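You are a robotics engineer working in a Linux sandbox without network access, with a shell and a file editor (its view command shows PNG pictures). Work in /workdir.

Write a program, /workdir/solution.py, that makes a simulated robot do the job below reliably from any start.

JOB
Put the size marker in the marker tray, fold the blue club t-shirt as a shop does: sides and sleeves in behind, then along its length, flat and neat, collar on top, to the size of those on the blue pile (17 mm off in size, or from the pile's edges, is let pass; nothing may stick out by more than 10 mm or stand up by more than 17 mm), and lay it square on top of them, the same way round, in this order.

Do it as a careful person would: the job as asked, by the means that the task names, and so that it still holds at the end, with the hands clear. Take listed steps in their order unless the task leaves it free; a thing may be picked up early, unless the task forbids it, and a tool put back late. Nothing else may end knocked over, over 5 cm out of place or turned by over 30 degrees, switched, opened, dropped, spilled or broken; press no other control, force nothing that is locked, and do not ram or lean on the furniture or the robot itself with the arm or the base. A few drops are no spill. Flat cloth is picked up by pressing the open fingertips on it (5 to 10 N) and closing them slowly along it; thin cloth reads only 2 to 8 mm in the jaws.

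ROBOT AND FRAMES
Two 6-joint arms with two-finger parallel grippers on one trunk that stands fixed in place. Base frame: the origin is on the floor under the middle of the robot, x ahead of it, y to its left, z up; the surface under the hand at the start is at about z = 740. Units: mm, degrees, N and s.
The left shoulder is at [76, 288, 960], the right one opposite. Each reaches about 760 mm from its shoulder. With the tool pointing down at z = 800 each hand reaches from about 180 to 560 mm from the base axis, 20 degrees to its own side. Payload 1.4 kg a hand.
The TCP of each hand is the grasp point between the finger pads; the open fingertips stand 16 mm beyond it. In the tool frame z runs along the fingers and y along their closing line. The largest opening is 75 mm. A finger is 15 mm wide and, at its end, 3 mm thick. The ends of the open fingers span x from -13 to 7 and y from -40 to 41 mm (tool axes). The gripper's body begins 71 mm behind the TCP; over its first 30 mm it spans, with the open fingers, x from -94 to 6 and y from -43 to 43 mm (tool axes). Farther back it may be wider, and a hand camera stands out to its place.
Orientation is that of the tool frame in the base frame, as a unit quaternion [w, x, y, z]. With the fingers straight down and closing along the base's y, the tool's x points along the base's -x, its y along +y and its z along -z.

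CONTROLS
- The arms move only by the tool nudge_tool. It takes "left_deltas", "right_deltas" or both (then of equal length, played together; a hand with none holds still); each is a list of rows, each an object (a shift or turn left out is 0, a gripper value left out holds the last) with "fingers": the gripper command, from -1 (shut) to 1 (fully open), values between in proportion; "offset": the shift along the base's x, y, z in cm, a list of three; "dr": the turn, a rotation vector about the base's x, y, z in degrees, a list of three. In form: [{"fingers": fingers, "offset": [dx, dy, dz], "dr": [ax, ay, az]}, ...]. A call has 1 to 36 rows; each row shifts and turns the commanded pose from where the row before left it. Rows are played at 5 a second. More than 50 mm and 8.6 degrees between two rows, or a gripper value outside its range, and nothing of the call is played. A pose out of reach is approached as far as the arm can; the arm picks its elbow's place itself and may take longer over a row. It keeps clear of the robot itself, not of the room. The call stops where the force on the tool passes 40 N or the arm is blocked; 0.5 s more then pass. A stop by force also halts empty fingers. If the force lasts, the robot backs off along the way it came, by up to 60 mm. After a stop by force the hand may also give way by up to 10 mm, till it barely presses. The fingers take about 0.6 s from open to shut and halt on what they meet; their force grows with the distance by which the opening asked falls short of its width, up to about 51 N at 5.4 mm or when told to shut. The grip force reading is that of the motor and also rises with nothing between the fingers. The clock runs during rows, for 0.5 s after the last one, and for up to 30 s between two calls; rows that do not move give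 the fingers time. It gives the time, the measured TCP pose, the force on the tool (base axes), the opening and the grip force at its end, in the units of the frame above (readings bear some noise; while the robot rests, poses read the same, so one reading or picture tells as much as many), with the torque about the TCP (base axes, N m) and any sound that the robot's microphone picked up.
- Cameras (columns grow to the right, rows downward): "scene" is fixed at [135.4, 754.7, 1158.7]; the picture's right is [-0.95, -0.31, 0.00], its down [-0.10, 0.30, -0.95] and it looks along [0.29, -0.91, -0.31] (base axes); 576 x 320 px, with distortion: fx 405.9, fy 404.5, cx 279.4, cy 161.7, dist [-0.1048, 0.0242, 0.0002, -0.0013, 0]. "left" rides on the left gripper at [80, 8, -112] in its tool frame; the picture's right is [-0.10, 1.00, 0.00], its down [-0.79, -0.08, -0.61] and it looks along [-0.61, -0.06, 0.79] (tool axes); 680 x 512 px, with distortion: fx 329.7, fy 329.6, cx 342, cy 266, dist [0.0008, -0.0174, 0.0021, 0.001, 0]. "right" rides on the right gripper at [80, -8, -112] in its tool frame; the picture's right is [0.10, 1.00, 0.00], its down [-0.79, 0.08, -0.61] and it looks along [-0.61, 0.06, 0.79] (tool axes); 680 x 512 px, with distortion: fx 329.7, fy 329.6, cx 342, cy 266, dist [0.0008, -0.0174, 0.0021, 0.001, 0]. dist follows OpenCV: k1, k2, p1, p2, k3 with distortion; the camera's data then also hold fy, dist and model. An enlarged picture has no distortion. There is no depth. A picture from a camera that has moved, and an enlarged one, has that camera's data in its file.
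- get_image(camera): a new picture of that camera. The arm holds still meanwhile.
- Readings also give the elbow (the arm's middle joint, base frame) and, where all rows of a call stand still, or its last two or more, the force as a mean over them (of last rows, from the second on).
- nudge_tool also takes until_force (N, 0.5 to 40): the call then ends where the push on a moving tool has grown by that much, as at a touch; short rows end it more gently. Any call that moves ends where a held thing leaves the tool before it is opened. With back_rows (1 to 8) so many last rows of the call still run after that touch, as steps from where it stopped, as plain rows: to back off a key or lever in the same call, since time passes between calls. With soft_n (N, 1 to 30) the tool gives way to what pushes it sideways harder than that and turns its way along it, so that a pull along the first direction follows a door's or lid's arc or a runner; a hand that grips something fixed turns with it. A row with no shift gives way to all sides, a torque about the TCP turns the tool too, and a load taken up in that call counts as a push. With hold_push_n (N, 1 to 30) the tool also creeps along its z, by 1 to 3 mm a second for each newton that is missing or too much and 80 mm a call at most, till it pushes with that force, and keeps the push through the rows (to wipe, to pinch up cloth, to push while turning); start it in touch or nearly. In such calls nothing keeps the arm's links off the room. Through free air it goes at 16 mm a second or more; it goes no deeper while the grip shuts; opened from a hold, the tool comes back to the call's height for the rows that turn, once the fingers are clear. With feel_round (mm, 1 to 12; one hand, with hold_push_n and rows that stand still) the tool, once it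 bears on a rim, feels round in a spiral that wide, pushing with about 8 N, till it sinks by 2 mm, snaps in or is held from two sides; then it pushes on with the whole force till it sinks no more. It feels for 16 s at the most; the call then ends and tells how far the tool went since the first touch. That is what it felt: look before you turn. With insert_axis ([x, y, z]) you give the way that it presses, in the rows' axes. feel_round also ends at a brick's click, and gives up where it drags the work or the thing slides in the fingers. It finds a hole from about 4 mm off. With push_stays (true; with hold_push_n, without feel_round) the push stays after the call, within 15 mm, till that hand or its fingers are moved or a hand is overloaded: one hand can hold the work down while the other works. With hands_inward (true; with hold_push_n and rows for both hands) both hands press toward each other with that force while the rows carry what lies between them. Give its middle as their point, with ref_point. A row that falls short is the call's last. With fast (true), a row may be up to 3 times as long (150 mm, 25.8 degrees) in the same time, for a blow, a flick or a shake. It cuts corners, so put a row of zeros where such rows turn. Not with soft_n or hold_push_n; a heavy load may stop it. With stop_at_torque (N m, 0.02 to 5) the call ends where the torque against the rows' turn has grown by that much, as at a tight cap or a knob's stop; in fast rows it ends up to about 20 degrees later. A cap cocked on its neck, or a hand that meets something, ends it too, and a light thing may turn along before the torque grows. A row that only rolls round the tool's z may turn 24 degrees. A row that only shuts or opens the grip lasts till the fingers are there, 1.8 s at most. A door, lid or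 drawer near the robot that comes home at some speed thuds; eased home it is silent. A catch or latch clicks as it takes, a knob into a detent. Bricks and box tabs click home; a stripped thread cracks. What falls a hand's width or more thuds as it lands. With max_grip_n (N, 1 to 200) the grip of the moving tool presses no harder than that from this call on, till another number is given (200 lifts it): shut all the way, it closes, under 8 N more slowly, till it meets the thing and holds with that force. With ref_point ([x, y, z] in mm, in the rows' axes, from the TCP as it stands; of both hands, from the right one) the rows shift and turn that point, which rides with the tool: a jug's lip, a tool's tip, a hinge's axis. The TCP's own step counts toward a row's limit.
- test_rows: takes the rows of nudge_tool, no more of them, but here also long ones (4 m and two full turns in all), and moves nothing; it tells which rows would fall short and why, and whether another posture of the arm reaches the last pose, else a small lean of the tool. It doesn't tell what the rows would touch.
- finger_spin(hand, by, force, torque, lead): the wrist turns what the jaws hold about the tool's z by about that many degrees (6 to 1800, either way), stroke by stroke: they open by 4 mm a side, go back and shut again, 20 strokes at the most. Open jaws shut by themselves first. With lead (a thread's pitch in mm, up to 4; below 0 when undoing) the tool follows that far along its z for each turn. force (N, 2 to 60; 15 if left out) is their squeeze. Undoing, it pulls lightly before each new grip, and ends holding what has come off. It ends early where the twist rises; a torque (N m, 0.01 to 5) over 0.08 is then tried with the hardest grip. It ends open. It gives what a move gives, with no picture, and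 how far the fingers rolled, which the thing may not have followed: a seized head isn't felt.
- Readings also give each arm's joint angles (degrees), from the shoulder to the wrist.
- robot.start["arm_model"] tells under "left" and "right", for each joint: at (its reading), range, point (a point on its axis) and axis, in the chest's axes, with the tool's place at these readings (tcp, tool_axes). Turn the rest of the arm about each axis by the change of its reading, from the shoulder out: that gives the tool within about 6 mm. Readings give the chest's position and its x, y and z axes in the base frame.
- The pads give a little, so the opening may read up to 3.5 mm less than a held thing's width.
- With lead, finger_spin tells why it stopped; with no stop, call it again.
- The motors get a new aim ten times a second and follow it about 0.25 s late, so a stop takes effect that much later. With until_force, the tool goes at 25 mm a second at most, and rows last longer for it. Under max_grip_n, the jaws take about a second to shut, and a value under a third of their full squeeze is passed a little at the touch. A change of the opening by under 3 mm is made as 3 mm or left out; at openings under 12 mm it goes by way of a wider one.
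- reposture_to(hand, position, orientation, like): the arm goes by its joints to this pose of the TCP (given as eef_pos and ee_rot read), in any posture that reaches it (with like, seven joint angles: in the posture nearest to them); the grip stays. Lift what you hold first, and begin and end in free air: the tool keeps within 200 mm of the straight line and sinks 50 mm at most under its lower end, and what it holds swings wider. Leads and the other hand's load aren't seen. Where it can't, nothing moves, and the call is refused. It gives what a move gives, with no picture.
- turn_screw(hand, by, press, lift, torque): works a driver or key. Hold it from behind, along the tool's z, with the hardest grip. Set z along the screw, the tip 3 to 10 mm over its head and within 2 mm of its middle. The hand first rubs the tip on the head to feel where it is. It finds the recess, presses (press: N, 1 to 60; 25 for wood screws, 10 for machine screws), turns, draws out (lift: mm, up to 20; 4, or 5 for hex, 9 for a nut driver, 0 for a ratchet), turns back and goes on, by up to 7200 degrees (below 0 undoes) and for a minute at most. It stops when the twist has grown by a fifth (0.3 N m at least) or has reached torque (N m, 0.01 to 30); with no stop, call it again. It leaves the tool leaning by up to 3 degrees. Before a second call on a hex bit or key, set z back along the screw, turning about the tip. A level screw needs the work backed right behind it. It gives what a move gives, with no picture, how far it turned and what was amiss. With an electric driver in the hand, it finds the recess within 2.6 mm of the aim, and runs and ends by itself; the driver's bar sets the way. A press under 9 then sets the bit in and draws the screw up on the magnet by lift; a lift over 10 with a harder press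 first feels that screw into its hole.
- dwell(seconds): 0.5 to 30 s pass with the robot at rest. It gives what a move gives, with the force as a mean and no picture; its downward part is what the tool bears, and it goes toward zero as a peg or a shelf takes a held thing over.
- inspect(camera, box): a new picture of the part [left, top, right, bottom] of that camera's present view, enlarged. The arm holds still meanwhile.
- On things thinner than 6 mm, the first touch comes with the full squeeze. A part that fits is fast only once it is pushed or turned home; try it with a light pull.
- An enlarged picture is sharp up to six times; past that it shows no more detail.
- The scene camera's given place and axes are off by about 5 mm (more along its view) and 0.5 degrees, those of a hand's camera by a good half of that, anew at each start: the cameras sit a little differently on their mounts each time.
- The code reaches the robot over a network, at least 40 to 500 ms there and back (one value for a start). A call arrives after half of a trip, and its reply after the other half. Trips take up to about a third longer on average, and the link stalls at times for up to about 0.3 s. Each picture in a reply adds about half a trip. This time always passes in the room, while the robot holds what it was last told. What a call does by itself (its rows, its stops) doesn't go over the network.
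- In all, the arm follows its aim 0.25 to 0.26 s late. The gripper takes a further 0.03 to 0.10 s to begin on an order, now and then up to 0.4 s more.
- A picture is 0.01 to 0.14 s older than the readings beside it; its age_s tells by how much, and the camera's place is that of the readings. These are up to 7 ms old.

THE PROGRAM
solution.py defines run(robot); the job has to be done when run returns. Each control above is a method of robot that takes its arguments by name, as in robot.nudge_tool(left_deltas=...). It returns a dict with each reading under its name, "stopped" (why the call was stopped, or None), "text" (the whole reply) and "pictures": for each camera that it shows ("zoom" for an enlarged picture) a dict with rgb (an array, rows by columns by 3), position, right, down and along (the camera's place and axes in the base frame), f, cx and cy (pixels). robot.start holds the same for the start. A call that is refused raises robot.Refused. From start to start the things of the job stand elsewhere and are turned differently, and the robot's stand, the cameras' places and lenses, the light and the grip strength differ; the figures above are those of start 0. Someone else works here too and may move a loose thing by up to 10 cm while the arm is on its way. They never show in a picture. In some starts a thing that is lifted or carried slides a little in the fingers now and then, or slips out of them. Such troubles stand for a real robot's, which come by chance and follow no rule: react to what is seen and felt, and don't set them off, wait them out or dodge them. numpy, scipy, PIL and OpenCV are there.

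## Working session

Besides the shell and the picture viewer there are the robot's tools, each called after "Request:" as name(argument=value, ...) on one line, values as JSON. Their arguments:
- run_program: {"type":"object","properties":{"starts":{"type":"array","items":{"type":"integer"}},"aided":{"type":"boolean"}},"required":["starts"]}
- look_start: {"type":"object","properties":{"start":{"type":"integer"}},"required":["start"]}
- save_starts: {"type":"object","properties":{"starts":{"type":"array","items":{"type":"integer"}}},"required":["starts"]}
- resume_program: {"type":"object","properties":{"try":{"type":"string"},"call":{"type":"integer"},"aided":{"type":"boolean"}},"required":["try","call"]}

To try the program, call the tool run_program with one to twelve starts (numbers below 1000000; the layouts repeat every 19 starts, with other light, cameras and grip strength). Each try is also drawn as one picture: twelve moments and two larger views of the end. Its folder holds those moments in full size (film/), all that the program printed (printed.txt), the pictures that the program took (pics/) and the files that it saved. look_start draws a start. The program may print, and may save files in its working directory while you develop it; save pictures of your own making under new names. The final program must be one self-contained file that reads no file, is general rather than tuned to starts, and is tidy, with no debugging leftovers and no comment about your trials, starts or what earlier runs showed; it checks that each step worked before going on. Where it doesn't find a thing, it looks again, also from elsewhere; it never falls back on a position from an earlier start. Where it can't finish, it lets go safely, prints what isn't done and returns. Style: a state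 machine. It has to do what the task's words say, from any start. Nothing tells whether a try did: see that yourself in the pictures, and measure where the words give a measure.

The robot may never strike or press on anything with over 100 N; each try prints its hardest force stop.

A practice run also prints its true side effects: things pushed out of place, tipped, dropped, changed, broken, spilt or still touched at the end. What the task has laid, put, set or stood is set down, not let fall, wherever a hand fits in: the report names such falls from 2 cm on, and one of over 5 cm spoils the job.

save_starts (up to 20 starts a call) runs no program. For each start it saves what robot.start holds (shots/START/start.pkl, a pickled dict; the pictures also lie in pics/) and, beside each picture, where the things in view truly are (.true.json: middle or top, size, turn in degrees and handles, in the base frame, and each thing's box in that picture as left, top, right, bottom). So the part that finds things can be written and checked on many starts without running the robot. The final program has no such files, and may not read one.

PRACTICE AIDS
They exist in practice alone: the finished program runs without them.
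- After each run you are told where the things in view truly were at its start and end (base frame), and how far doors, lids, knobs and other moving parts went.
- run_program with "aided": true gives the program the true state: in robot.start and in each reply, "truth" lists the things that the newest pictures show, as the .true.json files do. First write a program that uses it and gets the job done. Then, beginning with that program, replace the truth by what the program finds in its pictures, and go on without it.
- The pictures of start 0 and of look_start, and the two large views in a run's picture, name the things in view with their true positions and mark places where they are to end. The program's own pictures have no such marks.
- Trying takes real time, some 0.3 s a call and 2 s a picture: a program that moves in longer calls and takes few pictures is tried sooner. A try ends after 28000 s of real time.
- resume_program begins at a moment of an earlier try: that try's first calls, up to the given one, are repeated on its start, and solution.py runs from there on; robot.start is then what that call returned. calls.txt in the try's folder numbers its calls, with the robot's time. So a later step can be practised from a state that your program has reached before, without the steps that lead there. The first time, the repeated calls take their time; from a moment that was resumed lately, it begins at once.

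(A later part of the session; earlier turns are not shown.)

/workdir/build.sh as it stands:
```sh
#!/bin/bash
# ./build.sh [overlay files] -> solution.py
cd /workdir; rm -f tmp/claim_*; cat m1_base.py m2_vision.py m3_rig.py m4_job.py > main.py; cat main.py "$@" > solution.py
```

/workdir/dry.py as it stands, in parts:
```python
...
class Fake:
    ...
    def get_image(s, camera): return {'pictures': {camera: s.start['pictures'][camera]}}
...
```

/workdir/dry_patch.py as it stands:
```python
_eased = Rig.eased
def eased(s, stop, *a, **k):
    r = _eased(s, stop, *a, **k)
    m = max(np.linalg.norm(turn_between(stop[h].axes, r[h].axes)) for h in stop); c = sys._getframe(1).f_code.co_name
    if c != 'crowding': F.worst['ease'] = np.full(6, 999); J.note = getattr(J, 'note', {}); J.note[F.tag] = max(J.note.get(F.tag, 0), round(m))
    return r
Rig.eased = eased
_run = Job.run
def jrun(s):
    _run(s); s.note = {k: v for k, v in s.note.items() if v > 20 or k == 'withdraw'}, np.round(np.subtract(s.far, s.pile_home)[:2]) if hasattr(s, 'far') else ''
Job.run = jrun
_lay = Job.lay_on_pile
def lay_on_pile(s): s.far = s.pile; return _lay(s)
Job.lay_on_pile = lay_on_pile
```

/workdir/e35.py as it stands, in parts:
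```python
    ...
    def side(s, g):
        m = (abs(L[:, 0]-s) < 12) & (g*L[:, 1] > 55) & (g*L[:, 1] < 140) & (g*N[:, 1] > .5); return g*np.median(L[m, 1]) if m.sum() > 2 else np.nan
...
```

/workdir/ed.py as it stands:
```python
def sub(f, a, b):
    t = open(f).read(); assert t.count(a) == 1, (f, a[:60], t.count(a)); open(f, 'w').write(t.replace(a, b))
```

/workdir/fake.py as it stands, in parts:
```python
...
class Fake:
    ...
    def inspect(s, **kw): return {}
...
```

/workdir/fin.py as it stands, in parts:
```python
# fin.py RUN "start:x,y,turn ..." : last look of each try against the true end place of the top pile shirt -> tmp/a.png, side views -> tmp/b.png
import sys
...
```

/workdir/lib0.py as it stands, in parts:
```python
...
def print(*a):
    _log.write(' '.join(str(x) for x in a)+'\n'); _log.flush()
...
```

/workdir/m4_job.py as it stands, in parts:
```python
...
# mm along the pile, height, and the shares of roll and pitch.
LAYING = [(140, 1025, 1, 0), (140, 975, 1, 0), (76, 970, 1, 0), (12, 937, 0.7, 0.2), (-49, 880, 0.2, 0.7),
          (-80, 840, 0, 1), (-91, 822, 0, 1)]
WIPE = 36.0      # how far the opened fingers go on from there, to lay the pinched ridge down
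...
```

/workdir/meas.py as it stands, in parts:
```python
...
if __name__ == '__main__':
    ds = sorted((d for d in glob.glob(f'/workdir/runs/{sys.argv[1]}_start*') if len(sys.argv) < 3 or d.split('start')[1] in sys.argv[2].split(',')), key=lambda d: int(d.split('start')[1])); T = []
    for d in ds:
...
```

Request:
run_program(starts=[286,287,288,289,290,291,292,293,294,295,296,297], aided=false)

```text
start 286: the program ran to its end; ended at 340 s after 170 calls; force stops 0; side effects: none; picture: runs/090_start286/film.png
truly, at the start (base frame, mm): size marker middle [302.0, -280.0, 812.0], turned -77.0 degrees; tray top [555.0, -275.0, 744.0], turned -90.0 degrees; blue club t-shirt middle [430.0, 162.0, 742.0], its own corners (two of the hem, then the upper outer ends) [[184.0, 307.0, 742.0], [215.0, -25.0, 742.0], [568.0, -78.0, 743.0], [521.0, 424.0, 743.0]], the middle of its top edge [632.0, 181.0, 742.0], 100% lying open; folded club t-shirt middle [347.0, -270.0, 792.0], turned -76.0 degrees; folded club t-shirt middle [352.0, -261.0, 771.0], turned -75.0 degrees; folded club t-shirt middle [348.0, -266.0, 750.0], turned -78.0 degrees; marker tray middle [555.0, -275.0, 748.0], turned -90.0 degrees
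truly, at the end (base frame, mm): size marker middle [558.0, -277.0, 754.0], turned 0.0 degrees; tray top [555.0, -275.0, 744.0], turned -90.0 degrees; blue club t-shirt middle [330.0, -281.0, 818.0], its own corners (two of the hem, then the upper outer ends) [[418.0, -226.0, 812.0], [403.0, -274.0, 804.0], [353.0, -227.0, 828.0], [383.0, -260.0, 807.0]], the middle of its top edge [447.0, -280.0, 804.0], 27% lying open; folded club t-shirt middle [347.0, -276.0, 792.0], turned -74.0 degrees; folded club t-shirt middle [354.0, -271.0, 771.0], turned -75.0 degrees; folded club t-shirt middle [349.0, -271.0, 750.0], turned -77.0 degrees; marker tray middle [555.0, -275.0, 748.0], turned -90.0 degrees
Done.

start 287: the program ran to its end; ended at 327 s after 158 calls; force stops 0; side effects: none; picture: runs/090_start287/film.png
truly, at the start (base frame, mm): size marker middle [253.0, -257.0, 812.0], turned -92.0 degrees; tray top [505.0, -275.0, 744.0], turned -90.0 degrees; blue club t-shirt middle [412.0, 132.0, 742.0], its own corners (two of the hem, then the upper outer ends) [[180.0, 298.0, 742.0], [181.0, -35.0, 742.0], [528.0, -120.0, 743.0], [526.0, 385.0, 743.0]], the middle of its top edge [615.0, 133.0, 742.0], 100% lying open; folded club t-shirt middle [299.0, -260.0, 792.0], turned -92.0 degrees; folded club t-shirt middle [304.0, -256.0, 771.0], turned -91.0 degrees; folded club t-shirt middle [298.0, -264.0, 750.0], turned -94.0 degrees; marker tray middle [505.0, -275.0, 748.0], turned -90.0 degrees
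truly, at the end (base frame, mm): size marker middle [508.0, -278.0, 754.0], turned 178.0 degrees; tray top [505.0, -275.0, 744.0], turned -90.0 degrees; blue club t-shirt middle [286.0, -267.0, 815.0], its own corners (two of the hem, then the upper outer ends) [[377.0, -229.0, 811.0], [375.0, -323.0, 809.0], [337.0, -208.0, 824.0], [348.0, -253.0, 807.0]], the middle of its top edge [399.0, -286.0, 804.0], 28% lying open; folded club t-shirt middle [301.0, -268.0, 792.0], turned -93.0 degrees; folded club t-shirt middle [305.0, -266.0, 771.0], turned -92.0 degrees; folded club t-shirt middle [299.0, -267.0, 750.0], turned -94.0 degrees; marker tray middle [505.0, -275.0, 748.0], turned -90.0 degrees
Done.

start 288: the program ran to its end; ended at 332 s after 147 calls; force stops 0; side effects: none; picture: runs/090_start288/film.png
truly, at the start (base frame, mm): size marker middle [292.0, -254.0, 812.0], turned -92.0 degrees; tray top [555.0, -325.0, 744.0], turned -90.0 degrees; blue club t-shirt middle [484.0, 123.0, 742.0], its own corners (two of the hem, then the upper outer ends) [[275.0, 317.0, 742.0], [234.0, -13.0, 742.0], [566.0, -142.0, 743.0], [629.0, 359.0, 743.0]], the middle of its top edge [685.0, 98.0, 742.0], 100% lying open; folded club t-shirt middle [337.0, -256.0, 792.0], turned -92.0 degrees; folded club t-shirt middle [343.0, -252.0, 771.0], turned -90.0 degrees; folded club t-shirt middle [337.0, -260.0, 750.0], turned -93.0 degrees; marker tray middle [555.0, -325.0, 748.0], turned -90.0 degrees
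truly, at the end (base frame, mm): size marker middle [558.0, -326.0, 754.0], turned -179.0 degrees; tray top [555.0, -325.0, 744.0], turned -90.0 degrees; blue club t-shirt middle [324.0, -251.0, 818.0], its own corners (two of the hem, then the upper outer ends) [[412.0, -226.0, 819.0], [405.0, -254.0, 814.0], [360.0, -197.0, 826.0], [398.0, -239.0, 813.0]], the middle of its top edge [439.0, -264.0, 804.0], 28% lying open; folded club t-shirt middle [339.0, -256.0, 792.0], turned -92.0 degrees; folded club t-shirt middle [344.0, -252.0, 771.0], turned -91.0 degrees; folded club t-shirt middle [338.0, -260.0, 750.0], turned -93.0 degrees; marker tray middle [555.0, -325.0, 748.0], turned -90.0 degrees
Done.

start 289: the program ran to its end; ended at 368 s after 159 calls; force stops 0; side effects: none; picture: runs/090_start289/film.png
truly, at the start (base frame, mm): size marker middle [328.0, -300.0, 812.0], turned -87.0 degrees; tray top [605.0, -375.0, 744.0], turned -90.0 degrees; blue club t-shirt middle [513.0, 96.0, 742.0], its own corners (two of the hem, then the upper outer ends) [[259.0, 225.0, 742.0], [309.0, -104.0, 742.0], [665.0, -136.0, 743.0], [588.0, 363.0, 743.0]], the middle of its top edge [714.0, 126.0, 742.0], 100% lying open; folded club t-shirt middle [373.0, -299.0, 792.0], turned -87.0 degrees; folded club t-shirt middle [381.0, -291.0, 771.0], turned -86.0 degrees; folded club t-shirt middle [376.0, -300.0, 750.0], turned -89.0 degrees; marker tray middle [605.0, -375.0, 748.0], turned -90.0 degrees
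truly, at the end (base frame, mm): size marker middle [607.0, -375.0, 754.0], turned 0.0 degrees; tray top [605.0, -375.0, 744.0], turned -90.0 degrees; blue club t-shirt middle [362.0, -295.0, 816.0], its own corners (two of the hem, then the upper outer ends) [[453.0, -241.0, 808.0], [450.0, -333.0, 807.0], [402.0, -225.0, 823.0], [434.0, -287.0, 809.0]], the middle of its top edge [482.0, -302.0, 804.0], 27% lying open; folded club t-shirt middle [374.0, -301.0, 792.0], turned -89.0 degrees; folded club t-shirt middle [381.0, -291.0, 771.0], turned -86.0 degrees; folded club t-shirt middle [376.0, -300.0, 750.0], turned -89.0 degrees
Done.

start 290: the program ran to its end; ended at 357 s after 160 calls; force stops 0; side effects: none; picture: runs/090_start290/film.png
truly, at the start (base frame, mm): size marker middle [255.0, -299.0, 812.0], turned -87.0 degrees; tray top [505.0, -275.0, 744.0], turned -90.0 degrees; blue club t-shirt middle [429.0, 168.0, 742.0], its own corners (two of the hem, then the upper outer ends) [[202.0, 340.0, 742.0], [194.0, 7.0, 742.0], [538.0, -87.0, 743.0], [550.0, 417.0, 743.0]], the middle of its top edge [632.0, 163.0, 742.0], 100% lying open; folded club t-shirt middle [300.0, -297.0, 792.0], turned -87.0 degrees; folded club t-shirt middle [307.0, -289.0, 771.0], turned -86.0 degrees; folded club t-shirt middle [302.0, -297.0, 750.0], turned -88.0 degrees; marker tray middle [505.0, -275.0, 748.0], turned -90.0 degrees
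truly, at the end (base frame, mm): size marker middle [505.0, -279.0, 754.0], turned -2.0 degrees; tray top [505.0, -275.0, 744.0], turned -90.0 degrees; blue club t-shirt middle [304.0, -309.0, 815.0], its own corners (two of the hem, then the upper outer ends) [[397.0, -252.0, 808.0], [378.0, -364.0, 807.0], [345.0, -245.0, 818.0], [379.0, -320.0, 806.0]], the middle of its top edge [423.0, -307.0, 804.0], 28% lying open; folded club t-shirt middle [323.0, -308.0, 792.0], turned -86.0 degrees; folded club t-shirt middle [328.0, -300.0, 771.0], turned -85.0 degrees; folded club t-shirt middle [323.0, -300.0, 750.0], turned -86.0 degrees; marker tray middle [505.0, -275.0, 748.0], turned -90.0 degrees
Done.

start 291: the program ran to its end; ended at 403 s after 196 calls; force stops 0; side effects: none; picture: runs/090_start291/film.png
truly, at the start (base frame, mm): size marker middle [256.0, -283.0, 812.0], turned -97.0 degrees; tray top [505.0, -275.0, 744.0], turned -90.0 degrees; blue club t-shirt middle [464.0, 171.0, 742.0], its own corners (two of the hem, then the upper outer ends) [[187.0, 241.0, 742.0], [309.0, -69.0, 742.0], [663.0, -22.0, 743.0], [478.0, 448.0, 743.0]], the middle of its top edge [653.0, 245.0, 742.0], 100% lying open; folded club t-shirt middle [301.0, -289.0, 792.0], turned -97.0 degrees; folded club t-shirt middle [307.0, -290.0, 771.0], turned -96.0 degrees; folded club t-shirt middle [301.0, -297.0, 750.0], turned -98.0 degrees; marker tray middle [505.0, -275.0, 748.0], turned -90.0 degrees
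truly, at the end (base frame, mm): size marker middle [510.0, -277.0, 754.0], turned 180.0 degrees; tray top [505.0, -275.0, 744.0], turned -90.0 degrees; blue club t-shirt middle [301.0, -293.0, 817.0], its own corners (two of the hem, then the upper outer ends) [[400.0, -287.0, 815.0], [378.0, -298.0, 815.0], [356.0, -250.0, 821.0], [359.0, -289.0, 814.0]], the middle of its top edge [410.0, -310.0, 804.0], 28% lying open; folded club t-shirt middle [316.0, -293.0, 792.0], turned -96.0 degrees; folded club t-shirt middle [322.0, -298.0, 771.0], turned -96.0 degrees; folded club t-shirt middle [316.0, -298.0, 750.0], turned -97.0 degrees; marker tray middle [505.0, -275.0, 748.0], turned -90.0 degrees
Done.

start 292: the program ran to its end; ended at 339 s after 150 calls; force stops 0; side effects: none; picture: runs/090_start292/film.png
truly, at the start (base frame, mm): size marker middle [295.0, -206.0, 812.0], turned -95.0 degrees; tray top [555.0, -325.0, 744.0], turned -90.0 degrees; blue club t-shirt middle [477.0, 132.0, 742.0], its own corners (two of the hem, then the upper outer ends) [[234.0, 281.0, 742.0], [259.0, -51.0, 742.0], [610.0, -111.0, 743.0], [573.0, 393.0, 743.0]], the middle of its top edge [679.0, 148.0, 742.0], 100% lying open; folded club t-shirt middle [340.0, -211.0, 792.0], turned -95.0 degrees; folded club t-shirt middle [346.0, -209.0, 771.0], turned -94.0 degrees; folded club t-shirt middle [340.0, -217.0, 750.0], turned -96.0 degrees; marker tray middle [555.0, -325.0, 748.0], turned -90.0 degrees
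truly, at the end (base frame, mm): size marker middle [560.0, -326.0, 754.0], turned 180.0 degrees; tray top [555.0, -325.0, 744.0], turned -90.0 degrees; blue club t-shirt middle [325.0, -207.0, 817.0], its own corners (two of the hem, then the upper outer ends) [[415.0, -193.0, 815.0], [406.0, -209.0, 814.0], [371.0, -160.0, 815.0], [390.0, -208.0, 818.0]], the middle of its top edge [440.0, -231.0, 804.0], 26% lying open; folded club t-shirt middle [342.0, -211.0, 792.0], turned -95.0 degrees; folded club t-shirt middle [347.0, -209.0, 771.0], turned -94.0 degrees; folded club t-shirt middle [341.0, -217.0, 750.0], turned -96.0 degrees; marker tray middle [555.0, -325.0, 748.0], turned -90.0 degrees
Done.

start 293: the program ran to its end; ended at 369 s after 172 calls; force stops 0; side effects: none; picture: runs/090_start293/film.png
truly, at the start (base frame, mm): size marker middle [279.0, -558.0, 812.0], turned -90.0 degrees; tray top [555.0, -525.0, 744.0], turned -90.0 degrees; blue club t-shirt middle [437.0, -112.0, 742.0], its own corners (two of the hem, then the upper outer ends) [[184.0, 19.0, 742.0], [232.0, -310.0, 742.0], [587.0, -345.0, 743.0], [514.0, 154.0, 743.0]], the middle of its top edge [638.0, -83.0, 742.0], 100% lying open; folded club t-shirt middle [324.0, -559.0, 792.0], turned -90.0 degrees; folded club t-shirt middle [332.0, -554.0, 771.0], turned -89.0 degrees; folded club t-shirt middle [324.0, -562.0, 750.0], turned -92.0 degrees
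truly, at the end (base frame, mm): size marker middle [555.0, -525.0, 754.0], turned 0.0 degrees; tray top [555.0, -525.0, 744.0], turned -90.0 degrees; blue club t-shirt middle [296.0, -550.0, 816.0], its own corners (two of the hem, then the upper outer ends) [[391.0, -507.0, 807.0], [390.0, -581.0, 816.0], [343.0, -502.0, 822.0], [362.0, -519.0, 812.0]], the middle of its top edge [411.0, -566.0, 805.0], 28% lying open; folded club t-shirt middle [309.0, -549.0, 792.0], turned -88.0 degrees; folded club t-shirt middle [317.0, -548.0, 771.0], turned -88.0 degrees; folded club t-shirt middle [311.0, -547.0, 750.0], turned -89.0 degrees
Done.

start 294: the program ran to its end; ended at 328 s after 146 calls; force stops 0; side effects: none; picture: runs/090_start294/film.png
truly, at the start (base frame, mm): size marker middle [297.0, -262.0, 812.0], turned -86.0 degrees; tray top [555.0, -325.0, 744.0], turned -90.0 degrees; blue club t-shirt middle [500.0, 104.0, 742.0], its own corners (two of the hem, then the upper outer ends) [[292.0, 299.0, 742.0], [249.0, -31.0, 742.0], [581.0, -161.0, 743.0], [647.0, 339.0, 743.0]], the middle of its top edge [701.0, 78.0, 742.0], 100% lying open; folded club t-shirt middle [342.0, -259.0, 792.0], turned -85.0 degrees; folded club t-shirt middle [349.0, -250.0, 771.0], turned -84.0 degrees; folded club t-shirt middle [344.0, -258.0, 750.0], turned -87.0 degrees; marker tray middle [555.0, -325.0, 748.0], turned -90.0 degrees
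truly, at the end (base frame, mm): size marker middle [558.0, -327.0, 754.0], turned 0.0 degrees; tray top [555.0, -325.0, 744.0], turned -90.0 degrees; blue club t-shirt middle [330.0, -257.0, 816.0], its own corners (two of the hem, then the upper outer ends) [[417.0, -218.0, 815.0], [423.0, -278.0, 815.0], [364.0, -189.0, 826.0], [399.0, -247.0, 809.0]], the middle of its top edge [447.0, -267.0, 804.0], 28% lying open; folded club t-shirt middle [343.0, -259.0, 792.0], turned -85.0 degrees; folded club t-shirt middle [350.0, -250.0, 771.0], turned -84.0 degrees; folded club t-shirt middle [345.0, -258.0, 750.0], turned -87.0 degrees; marker tray middle [555.0, -325.0, 748.0], turned -90.0 degrees
Done.

start 295: the program ran to its end; ended at 372 s after 162 calls; force stops 0; side effects: none; picture: runs/090_start295/film.png
truly, at the start (base frame, mm): size marker middle [303.0, -291.0, 812.0], turned -96.0 degrees; tray top [555.0, -325.0, 744.0], turned -90.0 degrees; blue club t-shirt middle [466.0, 71.0, 742.0], its own corners (two of the hem, then the upper outer ends) [[220.0, 215.0, 742.0], [252.0, -116.0, 742.0], [604.0, -169.0, 743.0], [556.0, 334.0, 743.0]], the middle of its top edge [668.0, 91.0, 742.0], 100% lying open; folded club t-shirt middle [348.0, -297.0, 792.0], turned -96.0 degrees; folded club t-shirt middle [354.0, -296.0, 771.0], turned -95.0 degrees; folded club t-shirt middle [347.0, -304.0, 750.0], turned -98.0 degrees; marker tray middle [555.0, -325.0, 748.0], turned -90.0 degrees
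truly, at the end (base frame, mm): size marker middle [560.0, -327.0, 754.0], turned 1.0 degrees; tray top [555.0, -325.0, 744.0], turned -90.0 degrees; blue club t-shirt middle [331.0, -300.0, 815.0], its own corners (two of the hem, then the upper outer ends) [[418.0, -288.0, 815.0], [418.0, -351.0, 808.0], [385.0, -248.0, 819.0], [413.0, -312.0, 815.0]], the middle of its top edge [443.0, -332.0, 804.0], 29% lying open; folded club t-shirt middle [340.0, -306.0, 792.0], turned -97.0 degrees; folded club t-shirt middle [346.0, -308.0, 771.0], turned -96.0 degrees; folded club t-shirt middle [340.0, -310.0, 750.0], turned -98.0 degrees; marker tray middle [555.0, -325.0, 748.0], turned -90.0 degrees
Done.

start 296: the program ran to its end; ended at 355 s after 153 calls; force stops 0; side effects: none; picture: runs/090_start296/film.png
truly, at the start (base frame, mm): size marker middle [300.0, -309.0, 812.0], turned -80.0 degrees; tray top [555.0, -325.0, 744.0], turned -90.0 degrees; blue club t-shirt middle [479.0, 115.0, 742.0], its own corners (two of the hem, then the upper outer ends) [[204.0, 192.0, 742.0], [319.0, -121.0, 742.0], [673.0, -83.0, 743.0], [500.0, 391.0, 743.0]], the middle of its top edge [669.0, 185.0, 742.0], 100% lying open; folded club t-shirt middle [345.0, -302.0, 792.0], turned -80.0 degrees; folded club t-shirt middle [351.0, -291.0, 771.0], turned -79.0 degrees; folded club t-shirt middle [347.0, -298.0, 750.0], turned -82.0 degrees; marker tray middle [555.0, -325.0, 748.0], turned -90.0 degrees
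truly, at the end (base frame, mm): size marker middle [559.0, -328.0, 754.0], turned -2.0 degrees; tray top [555.0, -325.0, 744.0], turned -90.0 degrees; blue club t-shirt middle [326.0, -305.0, 817.0], its own corners (two of the hem, then the upper outer ends) [[425.0, -250.0, 815.0], [406.0, -299.0, 828.0], [369.0, -252.0, 820.0], [377.0, -287.0, 809.0]], the middle of its top edge [434.0, -296.0, 804.0], 27% lying open; folded club t-shirt middle [346.0, -302.0, 792.0], turned -80.0 degrees; folded club t-shirt middle [351.0, -291.0, 771.0], turned -79.0 degrees; folded club t-shirt middle [347.0, -298.0, 750.0], turned -82.0 degrees; marker tray middle [555.0, -325.0, 748.0], turned -90.0 degrees
move_marker: the size marker is no longer where it was
Done.

start 297: the program ran to its end; ended at 365 s after 166 calls; force stops 0; side effects: none; picture: runs/090_start297/film.png
truly, at the start (base frame, mm): size marker middle [303.0, -279.0, 812.0], turned -105.0 degrees; tray top [555.0, -325.0, 744.0], turned -90.0 degrees; blue club t-shirt middle [525.0, 110.0, 742.0], its own corners (two of the hem, then the upper outer ends) [[274.0, 245.0, 742.0], [317.0, -85.0, 742.0], [672.0, -125.0, 743.0], [605.0, 375.0, 743.0]], the middle of its top edge [726.0, 136.0, 742.0], 100% lying open; folded club t-shirt middle [346.0, -291.0, 792.0], turned -105.0 degrees; folded club t-shirt middle [352.0, -293.0, 771.0], turned -104.0 degrees; folded club t-shirt middle [344.0, -295.0, 750.0], turned -106.0 degrees; marker tray middle [555.0, -325.0, 748.0], turned -90.0 degrees
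truly, at the end (base frame, mm): size marker middle [558.0, -328.0, 754.0], turned 180.0 degrees; tray top [555.0, -325.0, 744.0], turned -90.0 degrees; blue club t-shirt middle [323.0, -298.0, 816.0], its own corners (two of the hem, then the upper outer ends) [[421.0, -299.0, 815.0], [393.0, -338.0, 815.0], [386.0, -264.0, 819.0], [387.0, -308.0, 808.0]], the middle of its top edge [434.0, -344.0, 804.0], 29% lying open; folded club t-shirt middle [330.0, -305.0, 792.0], turned -110.0 degrees; folded club t-shirt middle [336.0, -303.0, 771.0], turned -105.0 degrees; folded club t-shirt middle [330.0, -300.0, 750.0], turned -107.0 degrees; marker tray middle [555.0, -325.0, 748.0], turned -90.0 degrees
Done.
```

```bash
cd /workdir && python3 -W ignore meas.py 090 | cut -c1-100 && cp tmp/a.png tmp/a090.png && python3 -W ignore fin.py 090 "286:347,-276,-74 287:301,-268,-93 288:339,-256,-92 289:374,-301,-89 290:323,-308,-86 291:316,-293,-96 292:342,-211,-95 293:309,-549,-88 294:343,-259,-85 295:340,-306,-97 296:346,-302,-80 297:330,-305,-110" && python3 -c "
import cv2, numpy as np
cv2.imwrite('/workdir/tmp/c.png', np.vstack([cv2.imread('/workdir/tmp/a090.png'), cv2.imread('/workdir/tmp/a.png')]))"
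```

```text
 286 L  88  83  82  86  87 R  84  86  95 103 107 W 172 169 177 190 193 far 113 | Done.
 287 L  84  85  87  89  87 R  92  93  96 101 103 W 176 178 183 190 190 far 117 | Done.
 288 L  88  91  95  99  97 R  90  88  89  89  87 W 178 179 183 188 184 far 120 | Done.
 289 L  90  91  94 102 102 R  83  84  85  89   . W 173 174 179 190   . far 123 | Done.
 290 L  88  90  97  96  87 R  89  90  92  92   . W 177 180 189 188   . far 112 | Done.
 291 L  94  91  92  89  85 R  96  98 102  96  96 W 190 189 195 185 181 far 112 | Done.
 292 L  88  87  86  87  85 R  87  87  91  91  89 W 175 174 178 178 174 far 116 | Done.
 293 L  89  88  89  93  95 R  83  90  94  98 103 W 172 178 183 191 199 far 117 | Done.
 294 L  86  86  87  93  93 R  86  86  91  94  95 W 172 172 178 187 188 far 119 | Done.
 295 L  89  93  99 101  89 R  84  86  89  94  94 W 173 179 188 194 184 far 123 | Done.
 296 L  90  86  87  87  84 R  88  90  93  97  97 W 178 176 181 184 180 far 110 | move_marker: the si
 297 L 100 100 102 103  97 R  89  89  93  90  87 W 189 189 194 193 183 far 127 | Done.
 286 looks 3 L  81  77  79  79  78 R  91  93 101 111 112 W 172 170 180 190 191 far 113
 287 looks 2 L  83  84  86  89  88 R   .  93  95 100 101 W   . 177 182 189 189 far 113
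 288 looks 1 L  82  85  89  94  93 R  96  94  93  94  92 W 178 179 182 187 185 far 126
 289 looks 2 L  91  92  96 104 104 R  83  82  83  85  86 W 173 174 179 189 191 far 126
 290 looks 2 L  80  84  93  91  75 R  99  99 102  97  95 W 179 184 195 188 170 far 102
 291 looks 4 L  89  86  87  85  82 R   .  91  92  96  99 W   . 177 179 180 181 far 117
 292 looks 1 L  88  86  86  87  85 R  88  88  91  91  90 W 177 174 177 178 175 far 125
 293 looks 2 L   . 102 102  97  87 R   .   .   .   .  76 W   .   .   .   . 163 far 108
 294 looks 1 L  85  85  87  93  89 R  88  88  92  94  95 W 173 173 178 188 184 far 112
 295 looks 2 L  89  93 101 103  90 R  84  86  90  93  92 W 173 179 191 197 182 far 113
 296 looks 1 L  86  85  87  85  82 R  91  92  95  97  95 W 178 177 182 183 177 far 102
 297 looks 3 L  98  97  99 101  98 R   .  89  87  86  85 W   . 186 186 187 183 far 131
```

View /workdir/tmp/c.png

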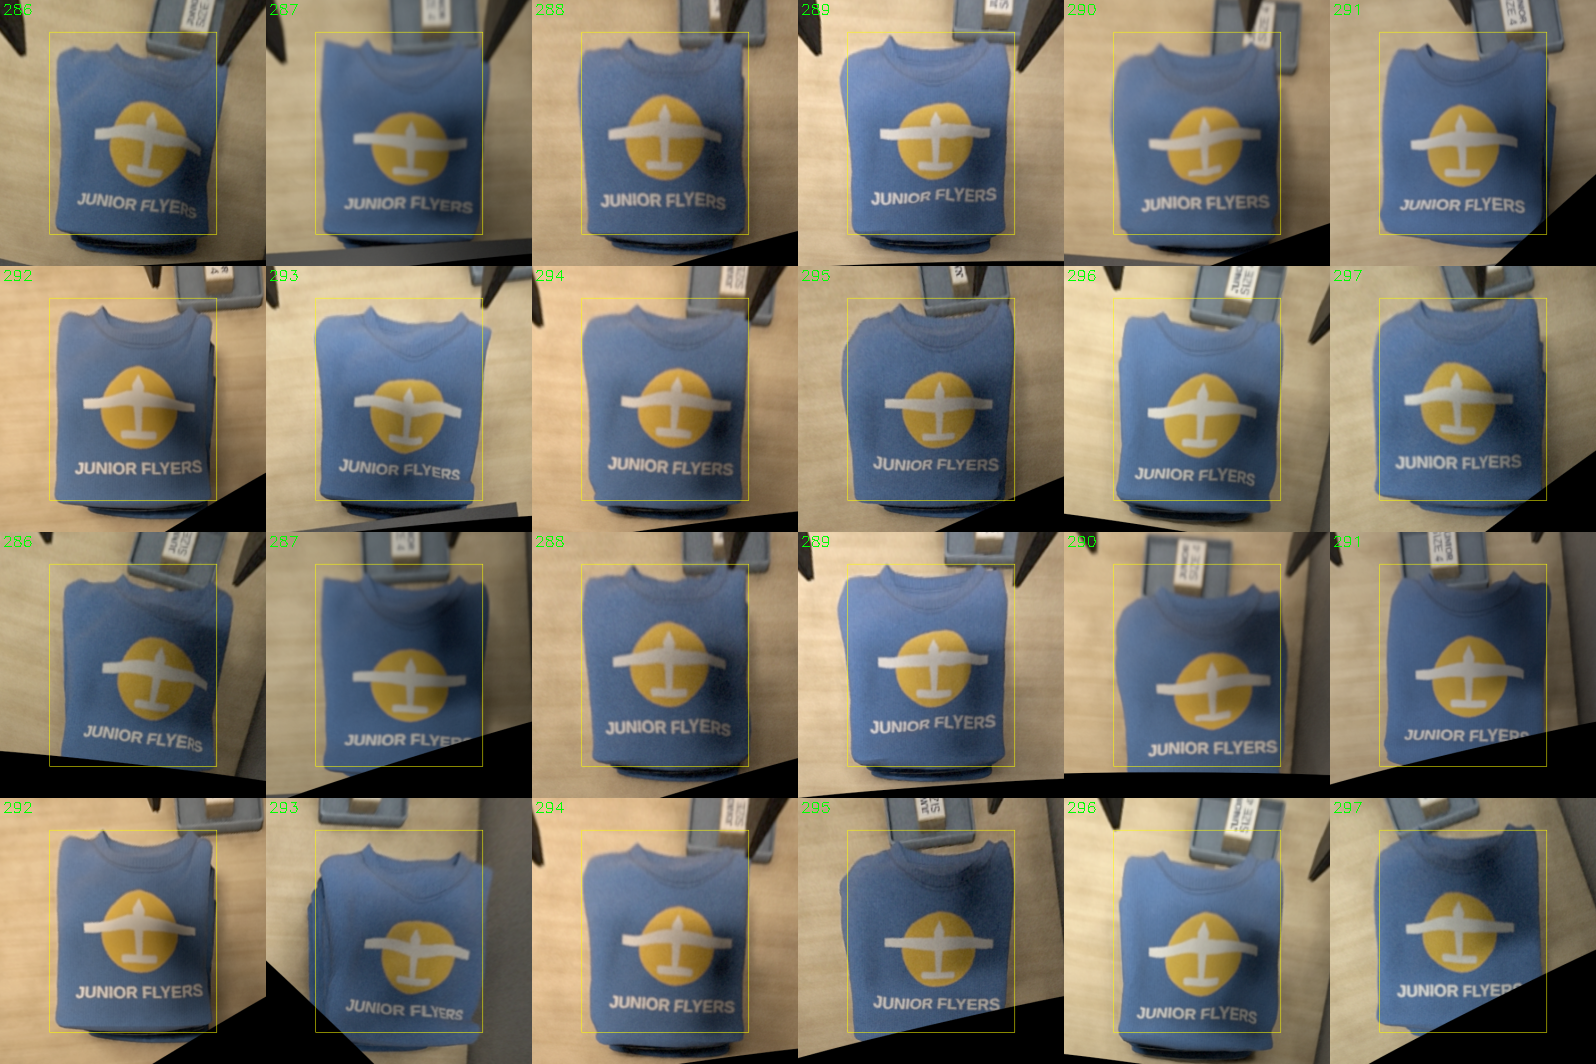

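```bash
cd /workdir && cat > side.py <<'E'
# side.py RUN : the pile in the last film frame of each try -> tmp/b.png
import sys, glob, cv2, numpy as np
T = []
for d in sorted(glob.glob(f'runs/{sys.argv[1]}_start*')):
    im = cv2.imread(sorted(glob.glob(d+'/film/*.png'))[-1]); h = cv2.cvtColor(im, cv2.COLOR_BGR2HSV)
    m = ((h[..., 0] > 95) & (h[..., 0] < 125) & (h[..., 1] > 90) & (h[..., 2] > 40)).astype(np.uint8); m = cv2.morphologyEx(m, cv2.MORPH_CLOSE, np.ones((9, 9)))
    n, lab, st, c = cv2.connectedComponentsWithStats(m); k = 1+np.argmax(st[1:, 4]); x, y, w, hh = st[k, :4]; R = int(max(w, hh)*.65); cx, cy = x+w//2, y+hh//2
    p = cv2.copyMakeBorder(im, R, R, R, R, cv2.BORDER_CONSTANT)[cy:cy+2*R, cx:cx+2*R]; p = cv2.resize((255*(p/255.)**.7).astype(np.uint8), (266, 266), interpolation=cv2.INTER_CUBIC)
    cv2.putText(p, d.split('start')[1], (2, 14), 0, .5, (0, 255, 0), 1); T.append(p)
T += [T[0]*0]*(-len(T) % 6); cv2.imwrite('tmp/b.png', np.vstack([np.hstack(T[i:i+6]) for i in range(0, len(T), 6)]))
E
python3 side.py 090; for n in 286 290 293 296 297; do tail -1 runs/090_start$n/calls.txt | cut -c1-100; done
```

```text
170 339.8 s nudge_tool
160 356.5 s nudge_tool
172 369.1 s nudge_tool
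153 354.5 s nudge_tool
166 365.3 s nudge_tool
```

View /workdir/tmp/b.png

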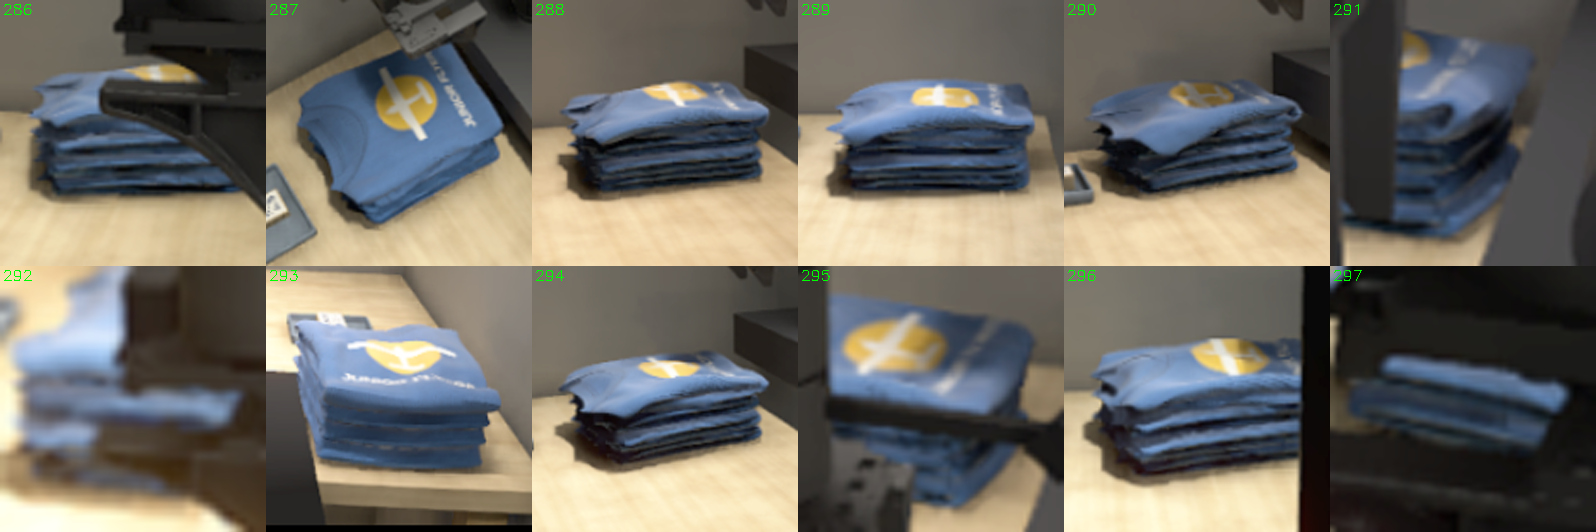

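```bash
cd /workdir && cat > solution.py <<'E'
import numpy as np, cv2
def run(robot):
    seen, piles = {}, []
    for camera in ("right", "scene"):
        r = robot.get_image(camera=camera)
        for o in r.get("truth") or []:
            if o["name"] == "folded club t-shirt": piles.append(o)
            seen[o["name"]] = o
    top = max(piles, key=lambda o: o["centre"][2]); a = np.radians(top["yaw"] + 90); R = np.array([[np.cos(a), -np.sin(a)], [np.sin(a), np.cos(a)]])
    o = seen["blue club t-shirt"]; loc = lambda p: np.round(np.c_[(np.array(p)[:, :2] - top["centre"][:2]) @ R, np.array(p)[:, 2]]).astype(int).tolist()
    print("top", o["top_z"], "corners", loc(o["corners"]), "own", loc(o["own_corners"]), "neck", loc([o["neck"]]))
    l, t, rr, b = o["box"]; cx, cy = (l + rr) / 2, (t + b) / 2 + 10; h = 60
    cx, cy = np.clip(cx, h, 576 - h), np.clip(cy, 34, 286)
    im = robot.inspect(camera="scene", box=[int(cx - h), int(cy - 33), int(cx + h), int(cy + 33)])["pictures"]["zoom"]["rgb"]
    cv2.imwrite("s6.png", (255 * (np.asarray(im) / 255.) ** .7).astype(np.uint8)[..., ::-1])
E
```

```text
(no output)
```

Request:
resume_program(try="090_start290", call=160, aided=true)

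```text
start 290: the program crashed; ended at 357 s after 2 calls; force stops 0; side effects: none; picture: runs/091_start290/film.png
truly, at the start (base frame, mm): size marker middle [255.0, -299.0, 812.0], turned -87.0 degrees; tray top [505.0, -275.0, 744.0], turned -90.0 degrees; blue club t-shirt middle [429.0, 168.0, 742.0], its own corners (two of the hem, then the upper outer ends) [[202.0, 340.0, 742.0], [194.0, 7.0, 742.0], [538.0, -87.0, 743.0], [550.0, 417.0, 743.0]], the middle of its top edge [632.0, 163.0, 742.0], 100% lying open; folded club t-shirt middle [300.0, -297.0, 792.0], turned -87.0 degrees; folded club t-shirt middle [307.0, -289.0, 771.0], turned -86.0 degrees; folded club t-shirt middle [302.0, -297.0, 750.0], turned -88.0 degrees; marker tray middle [505.0, -275.0, 748.0], turned -90.0 degrees
truly, at the end (base frame, mm): size marker middle [505.0, -279.0, 754.0], turned -2.0 degrees; tray top [505.0, -275.0, 744.0], turned -90.0 degrees; blue club t-shirt middle [304.0, -309.0, 815.0], its own corners (two of the hem, then the upper outer ends) [[397.0, -252.0, 808.0], [378.0, -364.0, 807.0], [345.0, -245.0, 818.0], [379.0, -320.0, 806.0]], the middle of its top edge [423.0, -307.0, 804.0], 28% lying open; folded club t-shirt middle [323.0, -308.0, 792.0], turned -86.0 degrees; folded club t-shirt middle [328.0, -300.0, 771.0], turned -85.0 degrees; folded club t-shirt middle [323.0, -300.0, 750.0], turned -86.0 degrees; marker tray middle [505.0, -275.0, 748.0], turned -90.0 degrees
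top 837.0 corners [[101, -84, 814], [79, 99, 800], [-119, 77, 812], [-110, -91, 812]] own [[78, 51, 808], [51, -60, 807], [26, 61, 818], [55, -16, 806]] neck [[100, -6, 804]]
Traceback (most recent call last):
  File "solution.py", line 12, in run
    l, t, rr, b = o["box"]; cx, cy = (l + rr) / 2, (t + b) / 2 + 10; h = 60
                  ~^^^^^^^
KeyError: 'box'
```

Request:
resume_program(try="090_start296", call=153, aided=true)

```text
start 296: the program crashed; ended at 356 s after 2 calls; force stops 0; side effects: none; picture: runs/092_start296/film.png
truly, at the start (base frame, mm): size marker middle [300.0, -309.0, 812.0], turned -80.0 degrees; tray top [555.0, -325.0, 744.0], turned -90.0 degrees; blue club t-shirt middle [479.0, 115.0, 742.0], its own corners (two of the hem, then the upper outer ends) [[204.0, 192.0, 742.0], [319.0, -121.0, 742.0], [673.0, -83.0, 743.0], [500.0, 391.0, 743.0]], the middle of its top edge [669.0, 185.0, 742.0], 100% lying open; folded club t-shirt middle [345.0, -302.0, 792.0], turned -80.0 degrees; folded club t-shirt middle [351.0, -291.0, 771.0], turned -79.0 degrees; folded club t-shirt middle [347.0, -298.0, 750.0], turned -82.0 degrees; marker tray middle [555.0, -325.0, 748.0], turned -90.0 degrees
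truly, at the end (base frame, mm): size marker middle [559.0, -328.0, 754.0], turned -2.0 degrees; tray top [555.0, -325.0, 744.0], turned -90.0 degrees; blue club t-shirt middle [326.0, -305.0, 817.0], its own corners (two of the hem, then the upper outer ends) [[425.0, -250.0, 815.0], [406.0, -299.0, 828.0], [369.0, -252.0, 820.0], [377.0, -287.0, 809.0]], the middle of its top edge [434.0, -296.0, 804.0], 27% lying open; folded club t-shirt middle [346.0, -302.0, 792.0], turned -80.0 degrees; folded club t-shirt middle [351.0, -291.0, 771.0], turned -79.0 degrees; folded club t-shirt middle [347.0, -298.0, 750.0], turned -82.0 degrees; marker tray middle [555.0, -325.0, 748.0], turned -90.0 degrees
top 838.0 corners [[84, -93, 817], [92, 81, 816], [-117, 86, 819], [-123, -85, 815]] own [[87, 37, 815], [60, -7, 828], [31, 45, 820], [33, 9, 809]] neck [[88, -9, 804]]
Traceback (most recent call last):
  File "solution.py", line 12, in run
    l, t, rr, b = o["box"]; cx, cy = (l + rr) / 2, (t + b) / 2 + 10; h = 60
                  ~^^^^^^^
KeyError: 'box'
```

Request:
resume_program(try="090_start293", call=172, aided=true)

```text
start 293: the program crashed; ended at 369 s after 2 calls; force stops 0; side effects: none; picture: runs/093_start293/film.png
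truly, at the start (base frame, mm): size marker middle [279.0, -558.0, 812.0], turned -90.0 degrees; tray top [555.0, -525.0, 744.0], turned -90.0 degrees; blue club t-shirt middle [437.0, -112.0, 742.0], its own corners (two of the hem, then the upper outer ends) [[184.0, 19.0, 742.0], [232.0, -310.0, 742.0], [587.0, -345.0, 743.0], [514.0, 154.0, 743.0]], the middle of its top edge [638.0, -83.0, 742.0], 100% lying open; folded club t-shirt middle [324.0, -559.0, 792.0], turned -90.0 degrees; folded club t-shirt middle [332.0, -554.0, 771.0], turned -89.0 degrees; folded club t-shirt middle [324.0, -562.0, 750.0], turned -92.0 degrees
truly, at the end (base frame, mm): size marker middle [555.0, -525.0, 754.0], turned 0.0 degrees; tray top [555.0, -525.0, 744.0], turned -90.0 degrees; blue club t-shirt middle [296.0, -550.0, 816.0], its own corners (two of the hem, then the upper outer ends) [[391.0, -507.0, 807.0], [390.0, -581.0, 816.0], [343.0, -502.0, 822.0], [362.0, -519.0, 812.0]], the middle of its top edge [411.0, -566.0, 805.0], 28% lying open; folded club t-shirt middle [309.0, -549.0, 792.0], turned -88.0 degrees; folded club t-shirt middle [317.0, -548.0, 771.0], turned -88.0 degrees; folded club t-shirt middle [311.0, -547.0, 750.0], turned -89.0 degrees
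top 839.0 corners [[92, 87, 815], [-106, 86, 825], [-116, -86, 817], [85, -107, 814]] own [[83, 39, 807], [80, -35, 816], [36, 46, 822], [54, 28, 812]] neck [[101, -21, 805]]
Traceback (most recent call last):
  File "solution.py", line 12, in run
    l, t, rr, b = o["box"]; cx, cy = (l + rr) / 2, (t + b) / 2 + 10; h = 60
                  ~^^^^^^^
KeyError: 'box'
```

```bash
cd /workdir && cp solution.py reader.py && ./build.sh && cmp solution.py keep/solution_090.py && echo "restored"; ls -d runs/09*_start29[036]
```

```text
restored
runs/090_start290
runs/090_start293
runs/090_start296
runs/091_start290
runs/092_start296
runs/093_start293
```

```bash
cd /workdir && python3 - <<'E'
from ed import sub
sub('m4_job.py', """LAYING = [(140, 1025, 1, 0), (140, 975, 1, 0), (76, 970, 1, 0), (12, 937, 0.7, 0.2), (-49, 880, 0.2, 0.7),
          (-80, 840, 0, 1), (-91, 822, 0, 1)]""", """LAYING = [(140, 1025, 1, 0), (140, 975, 1, 0), (79, 970, 1, 0), (16, 937, 0.7, 0.2), (-45, 880, 0.2, 0.7),
          (-76, 840, 0, 1), (-87, 822, 0, 1)]""")
E
./build.sh && cp solution.py keep/solution_094.py; sed -n 20,60p dry.py | tail -14; (time timeout 500 python3 -W ignore dry.py 1 4 8 14 2>&1 | cut -c1-220 | tail -20)
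```

```text
def tagged(name):
    f = getattr(Job, name)
    def g(self): self.robot.tag = name; r = f(self); F.pile = self.pile or F.pile; return r
    g.__name__ = name; setattr(Job, name, g)
for n in os.environ.get('STATES', 'survey find_pile_and_tray move_marker check_marker turn_shirt fold_side check_sides turn_strip make_room lay_on_pile wipe_fold withdraw check_laid pat_side return_pile check_pile').split():
    if hasattr(Job, n): tagged(n)
match_shirt = lambda v: (F.shirt, 1); sight = lambda v, f: 1; Rig.calibrate = lambda s, x, f: (f, [1]); find_table = lambda v, m: F.table
overhang = lambda v, p: 0; BUL = [];  bulge = lambda v, p: np.array([(60, -112), (60, 112), (0, 0)][J.visits[J.pat_side]]); find_laid = find_pile = lambda v, a, yaw=0: F.pile; find_tray = lambda v, a: F.tray
find_marker = lambda v, a, z, reach=0: (F.tray if F.tag == 'check_marker' else F.marker)
fit_edges = lambda e, shape, sh, *a, **k: (Shirt(sh.frame, np.array(sh.folds, float).reshape(-1, 2)), np.zeros(500))
if os.path.exists('/workdir/dry_patch.py'): exec(open('/workdir/dry_patch.py').read())
for i in (map(int, sys.argv[1].split(',')) if len(sys.argv) > 1 else range(19)):
    F = Fake(i); t = time.time(); p0 = F.pile; J = Job(F); J.run()
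    print('==', i, 'calls', F.calls, 'rows', F.rows, 'cpu', round(time.time()-t), 'room', J.visits[J.make_room], getattr(J, 'note', ''), *[f'{k}{v}' for k, v in F.worst.items() if (v < [1, 1, 6, 10, 5, 0]).any()], flush=True)
Done.
== 1 calls 107 rows 1070 cpu 11 room 2 ({'lay_on_pile': 22, 'withdraw': 1}, array([ 0., 30.]))
real	0m11.391s
user	0m11.415s
sys	0m0.081s
```

```bash
cd /workdir && nproc; for g in 0,2,3,4,5 6,7,8,9,10 11,12,13,14 15,16,17,18; do (timeout 400 python3 -W ignore dry.py $g 2>&1 | cut -c1-200 > tmp/dry_$g.txt) & done; wait; cat tmp/dry_0,*.txt tmp/dry_6,*.txt tmp/dry_11,*.txt tmp/dry_15,*.txt | grep -v "^Done"
```

```text
2
== 0 calls 946 rows 946 cpu 28 room 2 turn_shir[-23.  42.] lay_on_pi[-36.  35.] withdraw[-36.  36.] check_lai[-36.  37.]
== 1 calls 954 rows 954 cpu 28 room 2 turn_shir[-23.  38.] withdraw[-34.  81.] check_lai[-34.  55.]
== 2 calls 935 rows 935 cpu 24 room 2 turn_shir[-24.  32.] lay_on_pi[-36.  25.] withdraw[-35.  22.] check_lai[-36.  14.] return_pi[-28.  32.]
== 3 calls 864 rows 864 cpu 15 room 1 lay_on_pi[-36.  68.] withdraw[-36. 118.] check_lai[-36. 104.]
== 4 calls 873 rows 873 cpu 10 room 1 withdraw[-33. 170.] check_lai[-33. 171.]
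== 0 calls 106 rows 1065 cpu 20 room 2 ({'withdraw': 0}, array([ 0., 60.]))
== 2 calls 106 rows 1059 cpu 18 room 2 ({'wipe_fold': 40, 'withdraw': 6}, array([ 3., 50.]))
== 3 calls 95 rows 976 cpu 13 room 1 ({'withdraw': 1}, array([0., 0.]))
== 4 calls 94 rows 986 cpu 15 room 1 ({'lay_on_pile': 24, 'withdraw': 0}, array([0., 0.]))
== 5 calls 111 rows 1088 cpu 13 room 2 ({'lay_on_pile': 23, 'wipe_fold': 35, 'withdraw': 7}, array([ 3., 80.])) check_laid[ 15.   1.  51.  77.  11. 154.]
== 6 calls 111 rows 1081 cpu 21 room 2 ({'wipe_fold': 40, 'withdraw': 7}, array([ 6., 80.]))
== 7 calls 94 rows 975 cpu 10 room 1 ({'withdraw': 0}, array([0., 0.]))
== 8 calls 116 rows 1156 cpu 29 room 2 ({'lay_on_pile': 26, 'withdraw': 0}, array([  0., 210.])) return_pile[ 19.  -1. 235.  74. 127.  77.]
== 9 calls 95 rows 994 cpu 12 room 1 ({'lay_on_pile': 21, 'withdraw': 2}, array([0., 0.]))
== 10 calls 105 rows 1069 cpu 8 room 2 ({'withdraw': 2}, array([ 0., 40.]))
== 11 calls 106 rows 1065 cpu 28 room 2 ({'lay_on_pile': 22, 'withdraw': 0}, array([ 0., 20.]))
== 12 calls 105 rows 1070 cpu 16 room 2 ({'withdraw': 0}, array([ 0., 50.]))
== 13 calls 95 rows 979 cpu 13 room 1 ({'wipe_fold': 40, 'withdraw': 14}, array([0., 0.])) check_laid[ 15.  -3.  47.  77.  23. 105.]
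== 14 calls 110 rows 1122 cpu 20 room 2 ({'lay_on_pile': 22, 'withdraw': 0}, array([  0., 140.]))
== 15 calls 105 rows 1077 cpu 17 room 2 ({'withdraw': 0}, array([ 0., 50.]))
== 16 calls 106 rows 1057 cpu 18 room 2 ({'wipe_fold': 26, 'withdraw': 0}, array([ 0., 20.]))
== 17 calls 93 rows 968 cpu 14 room 1 ({'lay_on_pile': 22, 'withdraw': 0}, array([0., 0.]))
== 18 calls 93 rows 977 cpu 16 room 1 ({'lay_on_pile': 23, 'withdraw': 0}, array([0., 0.]))
```

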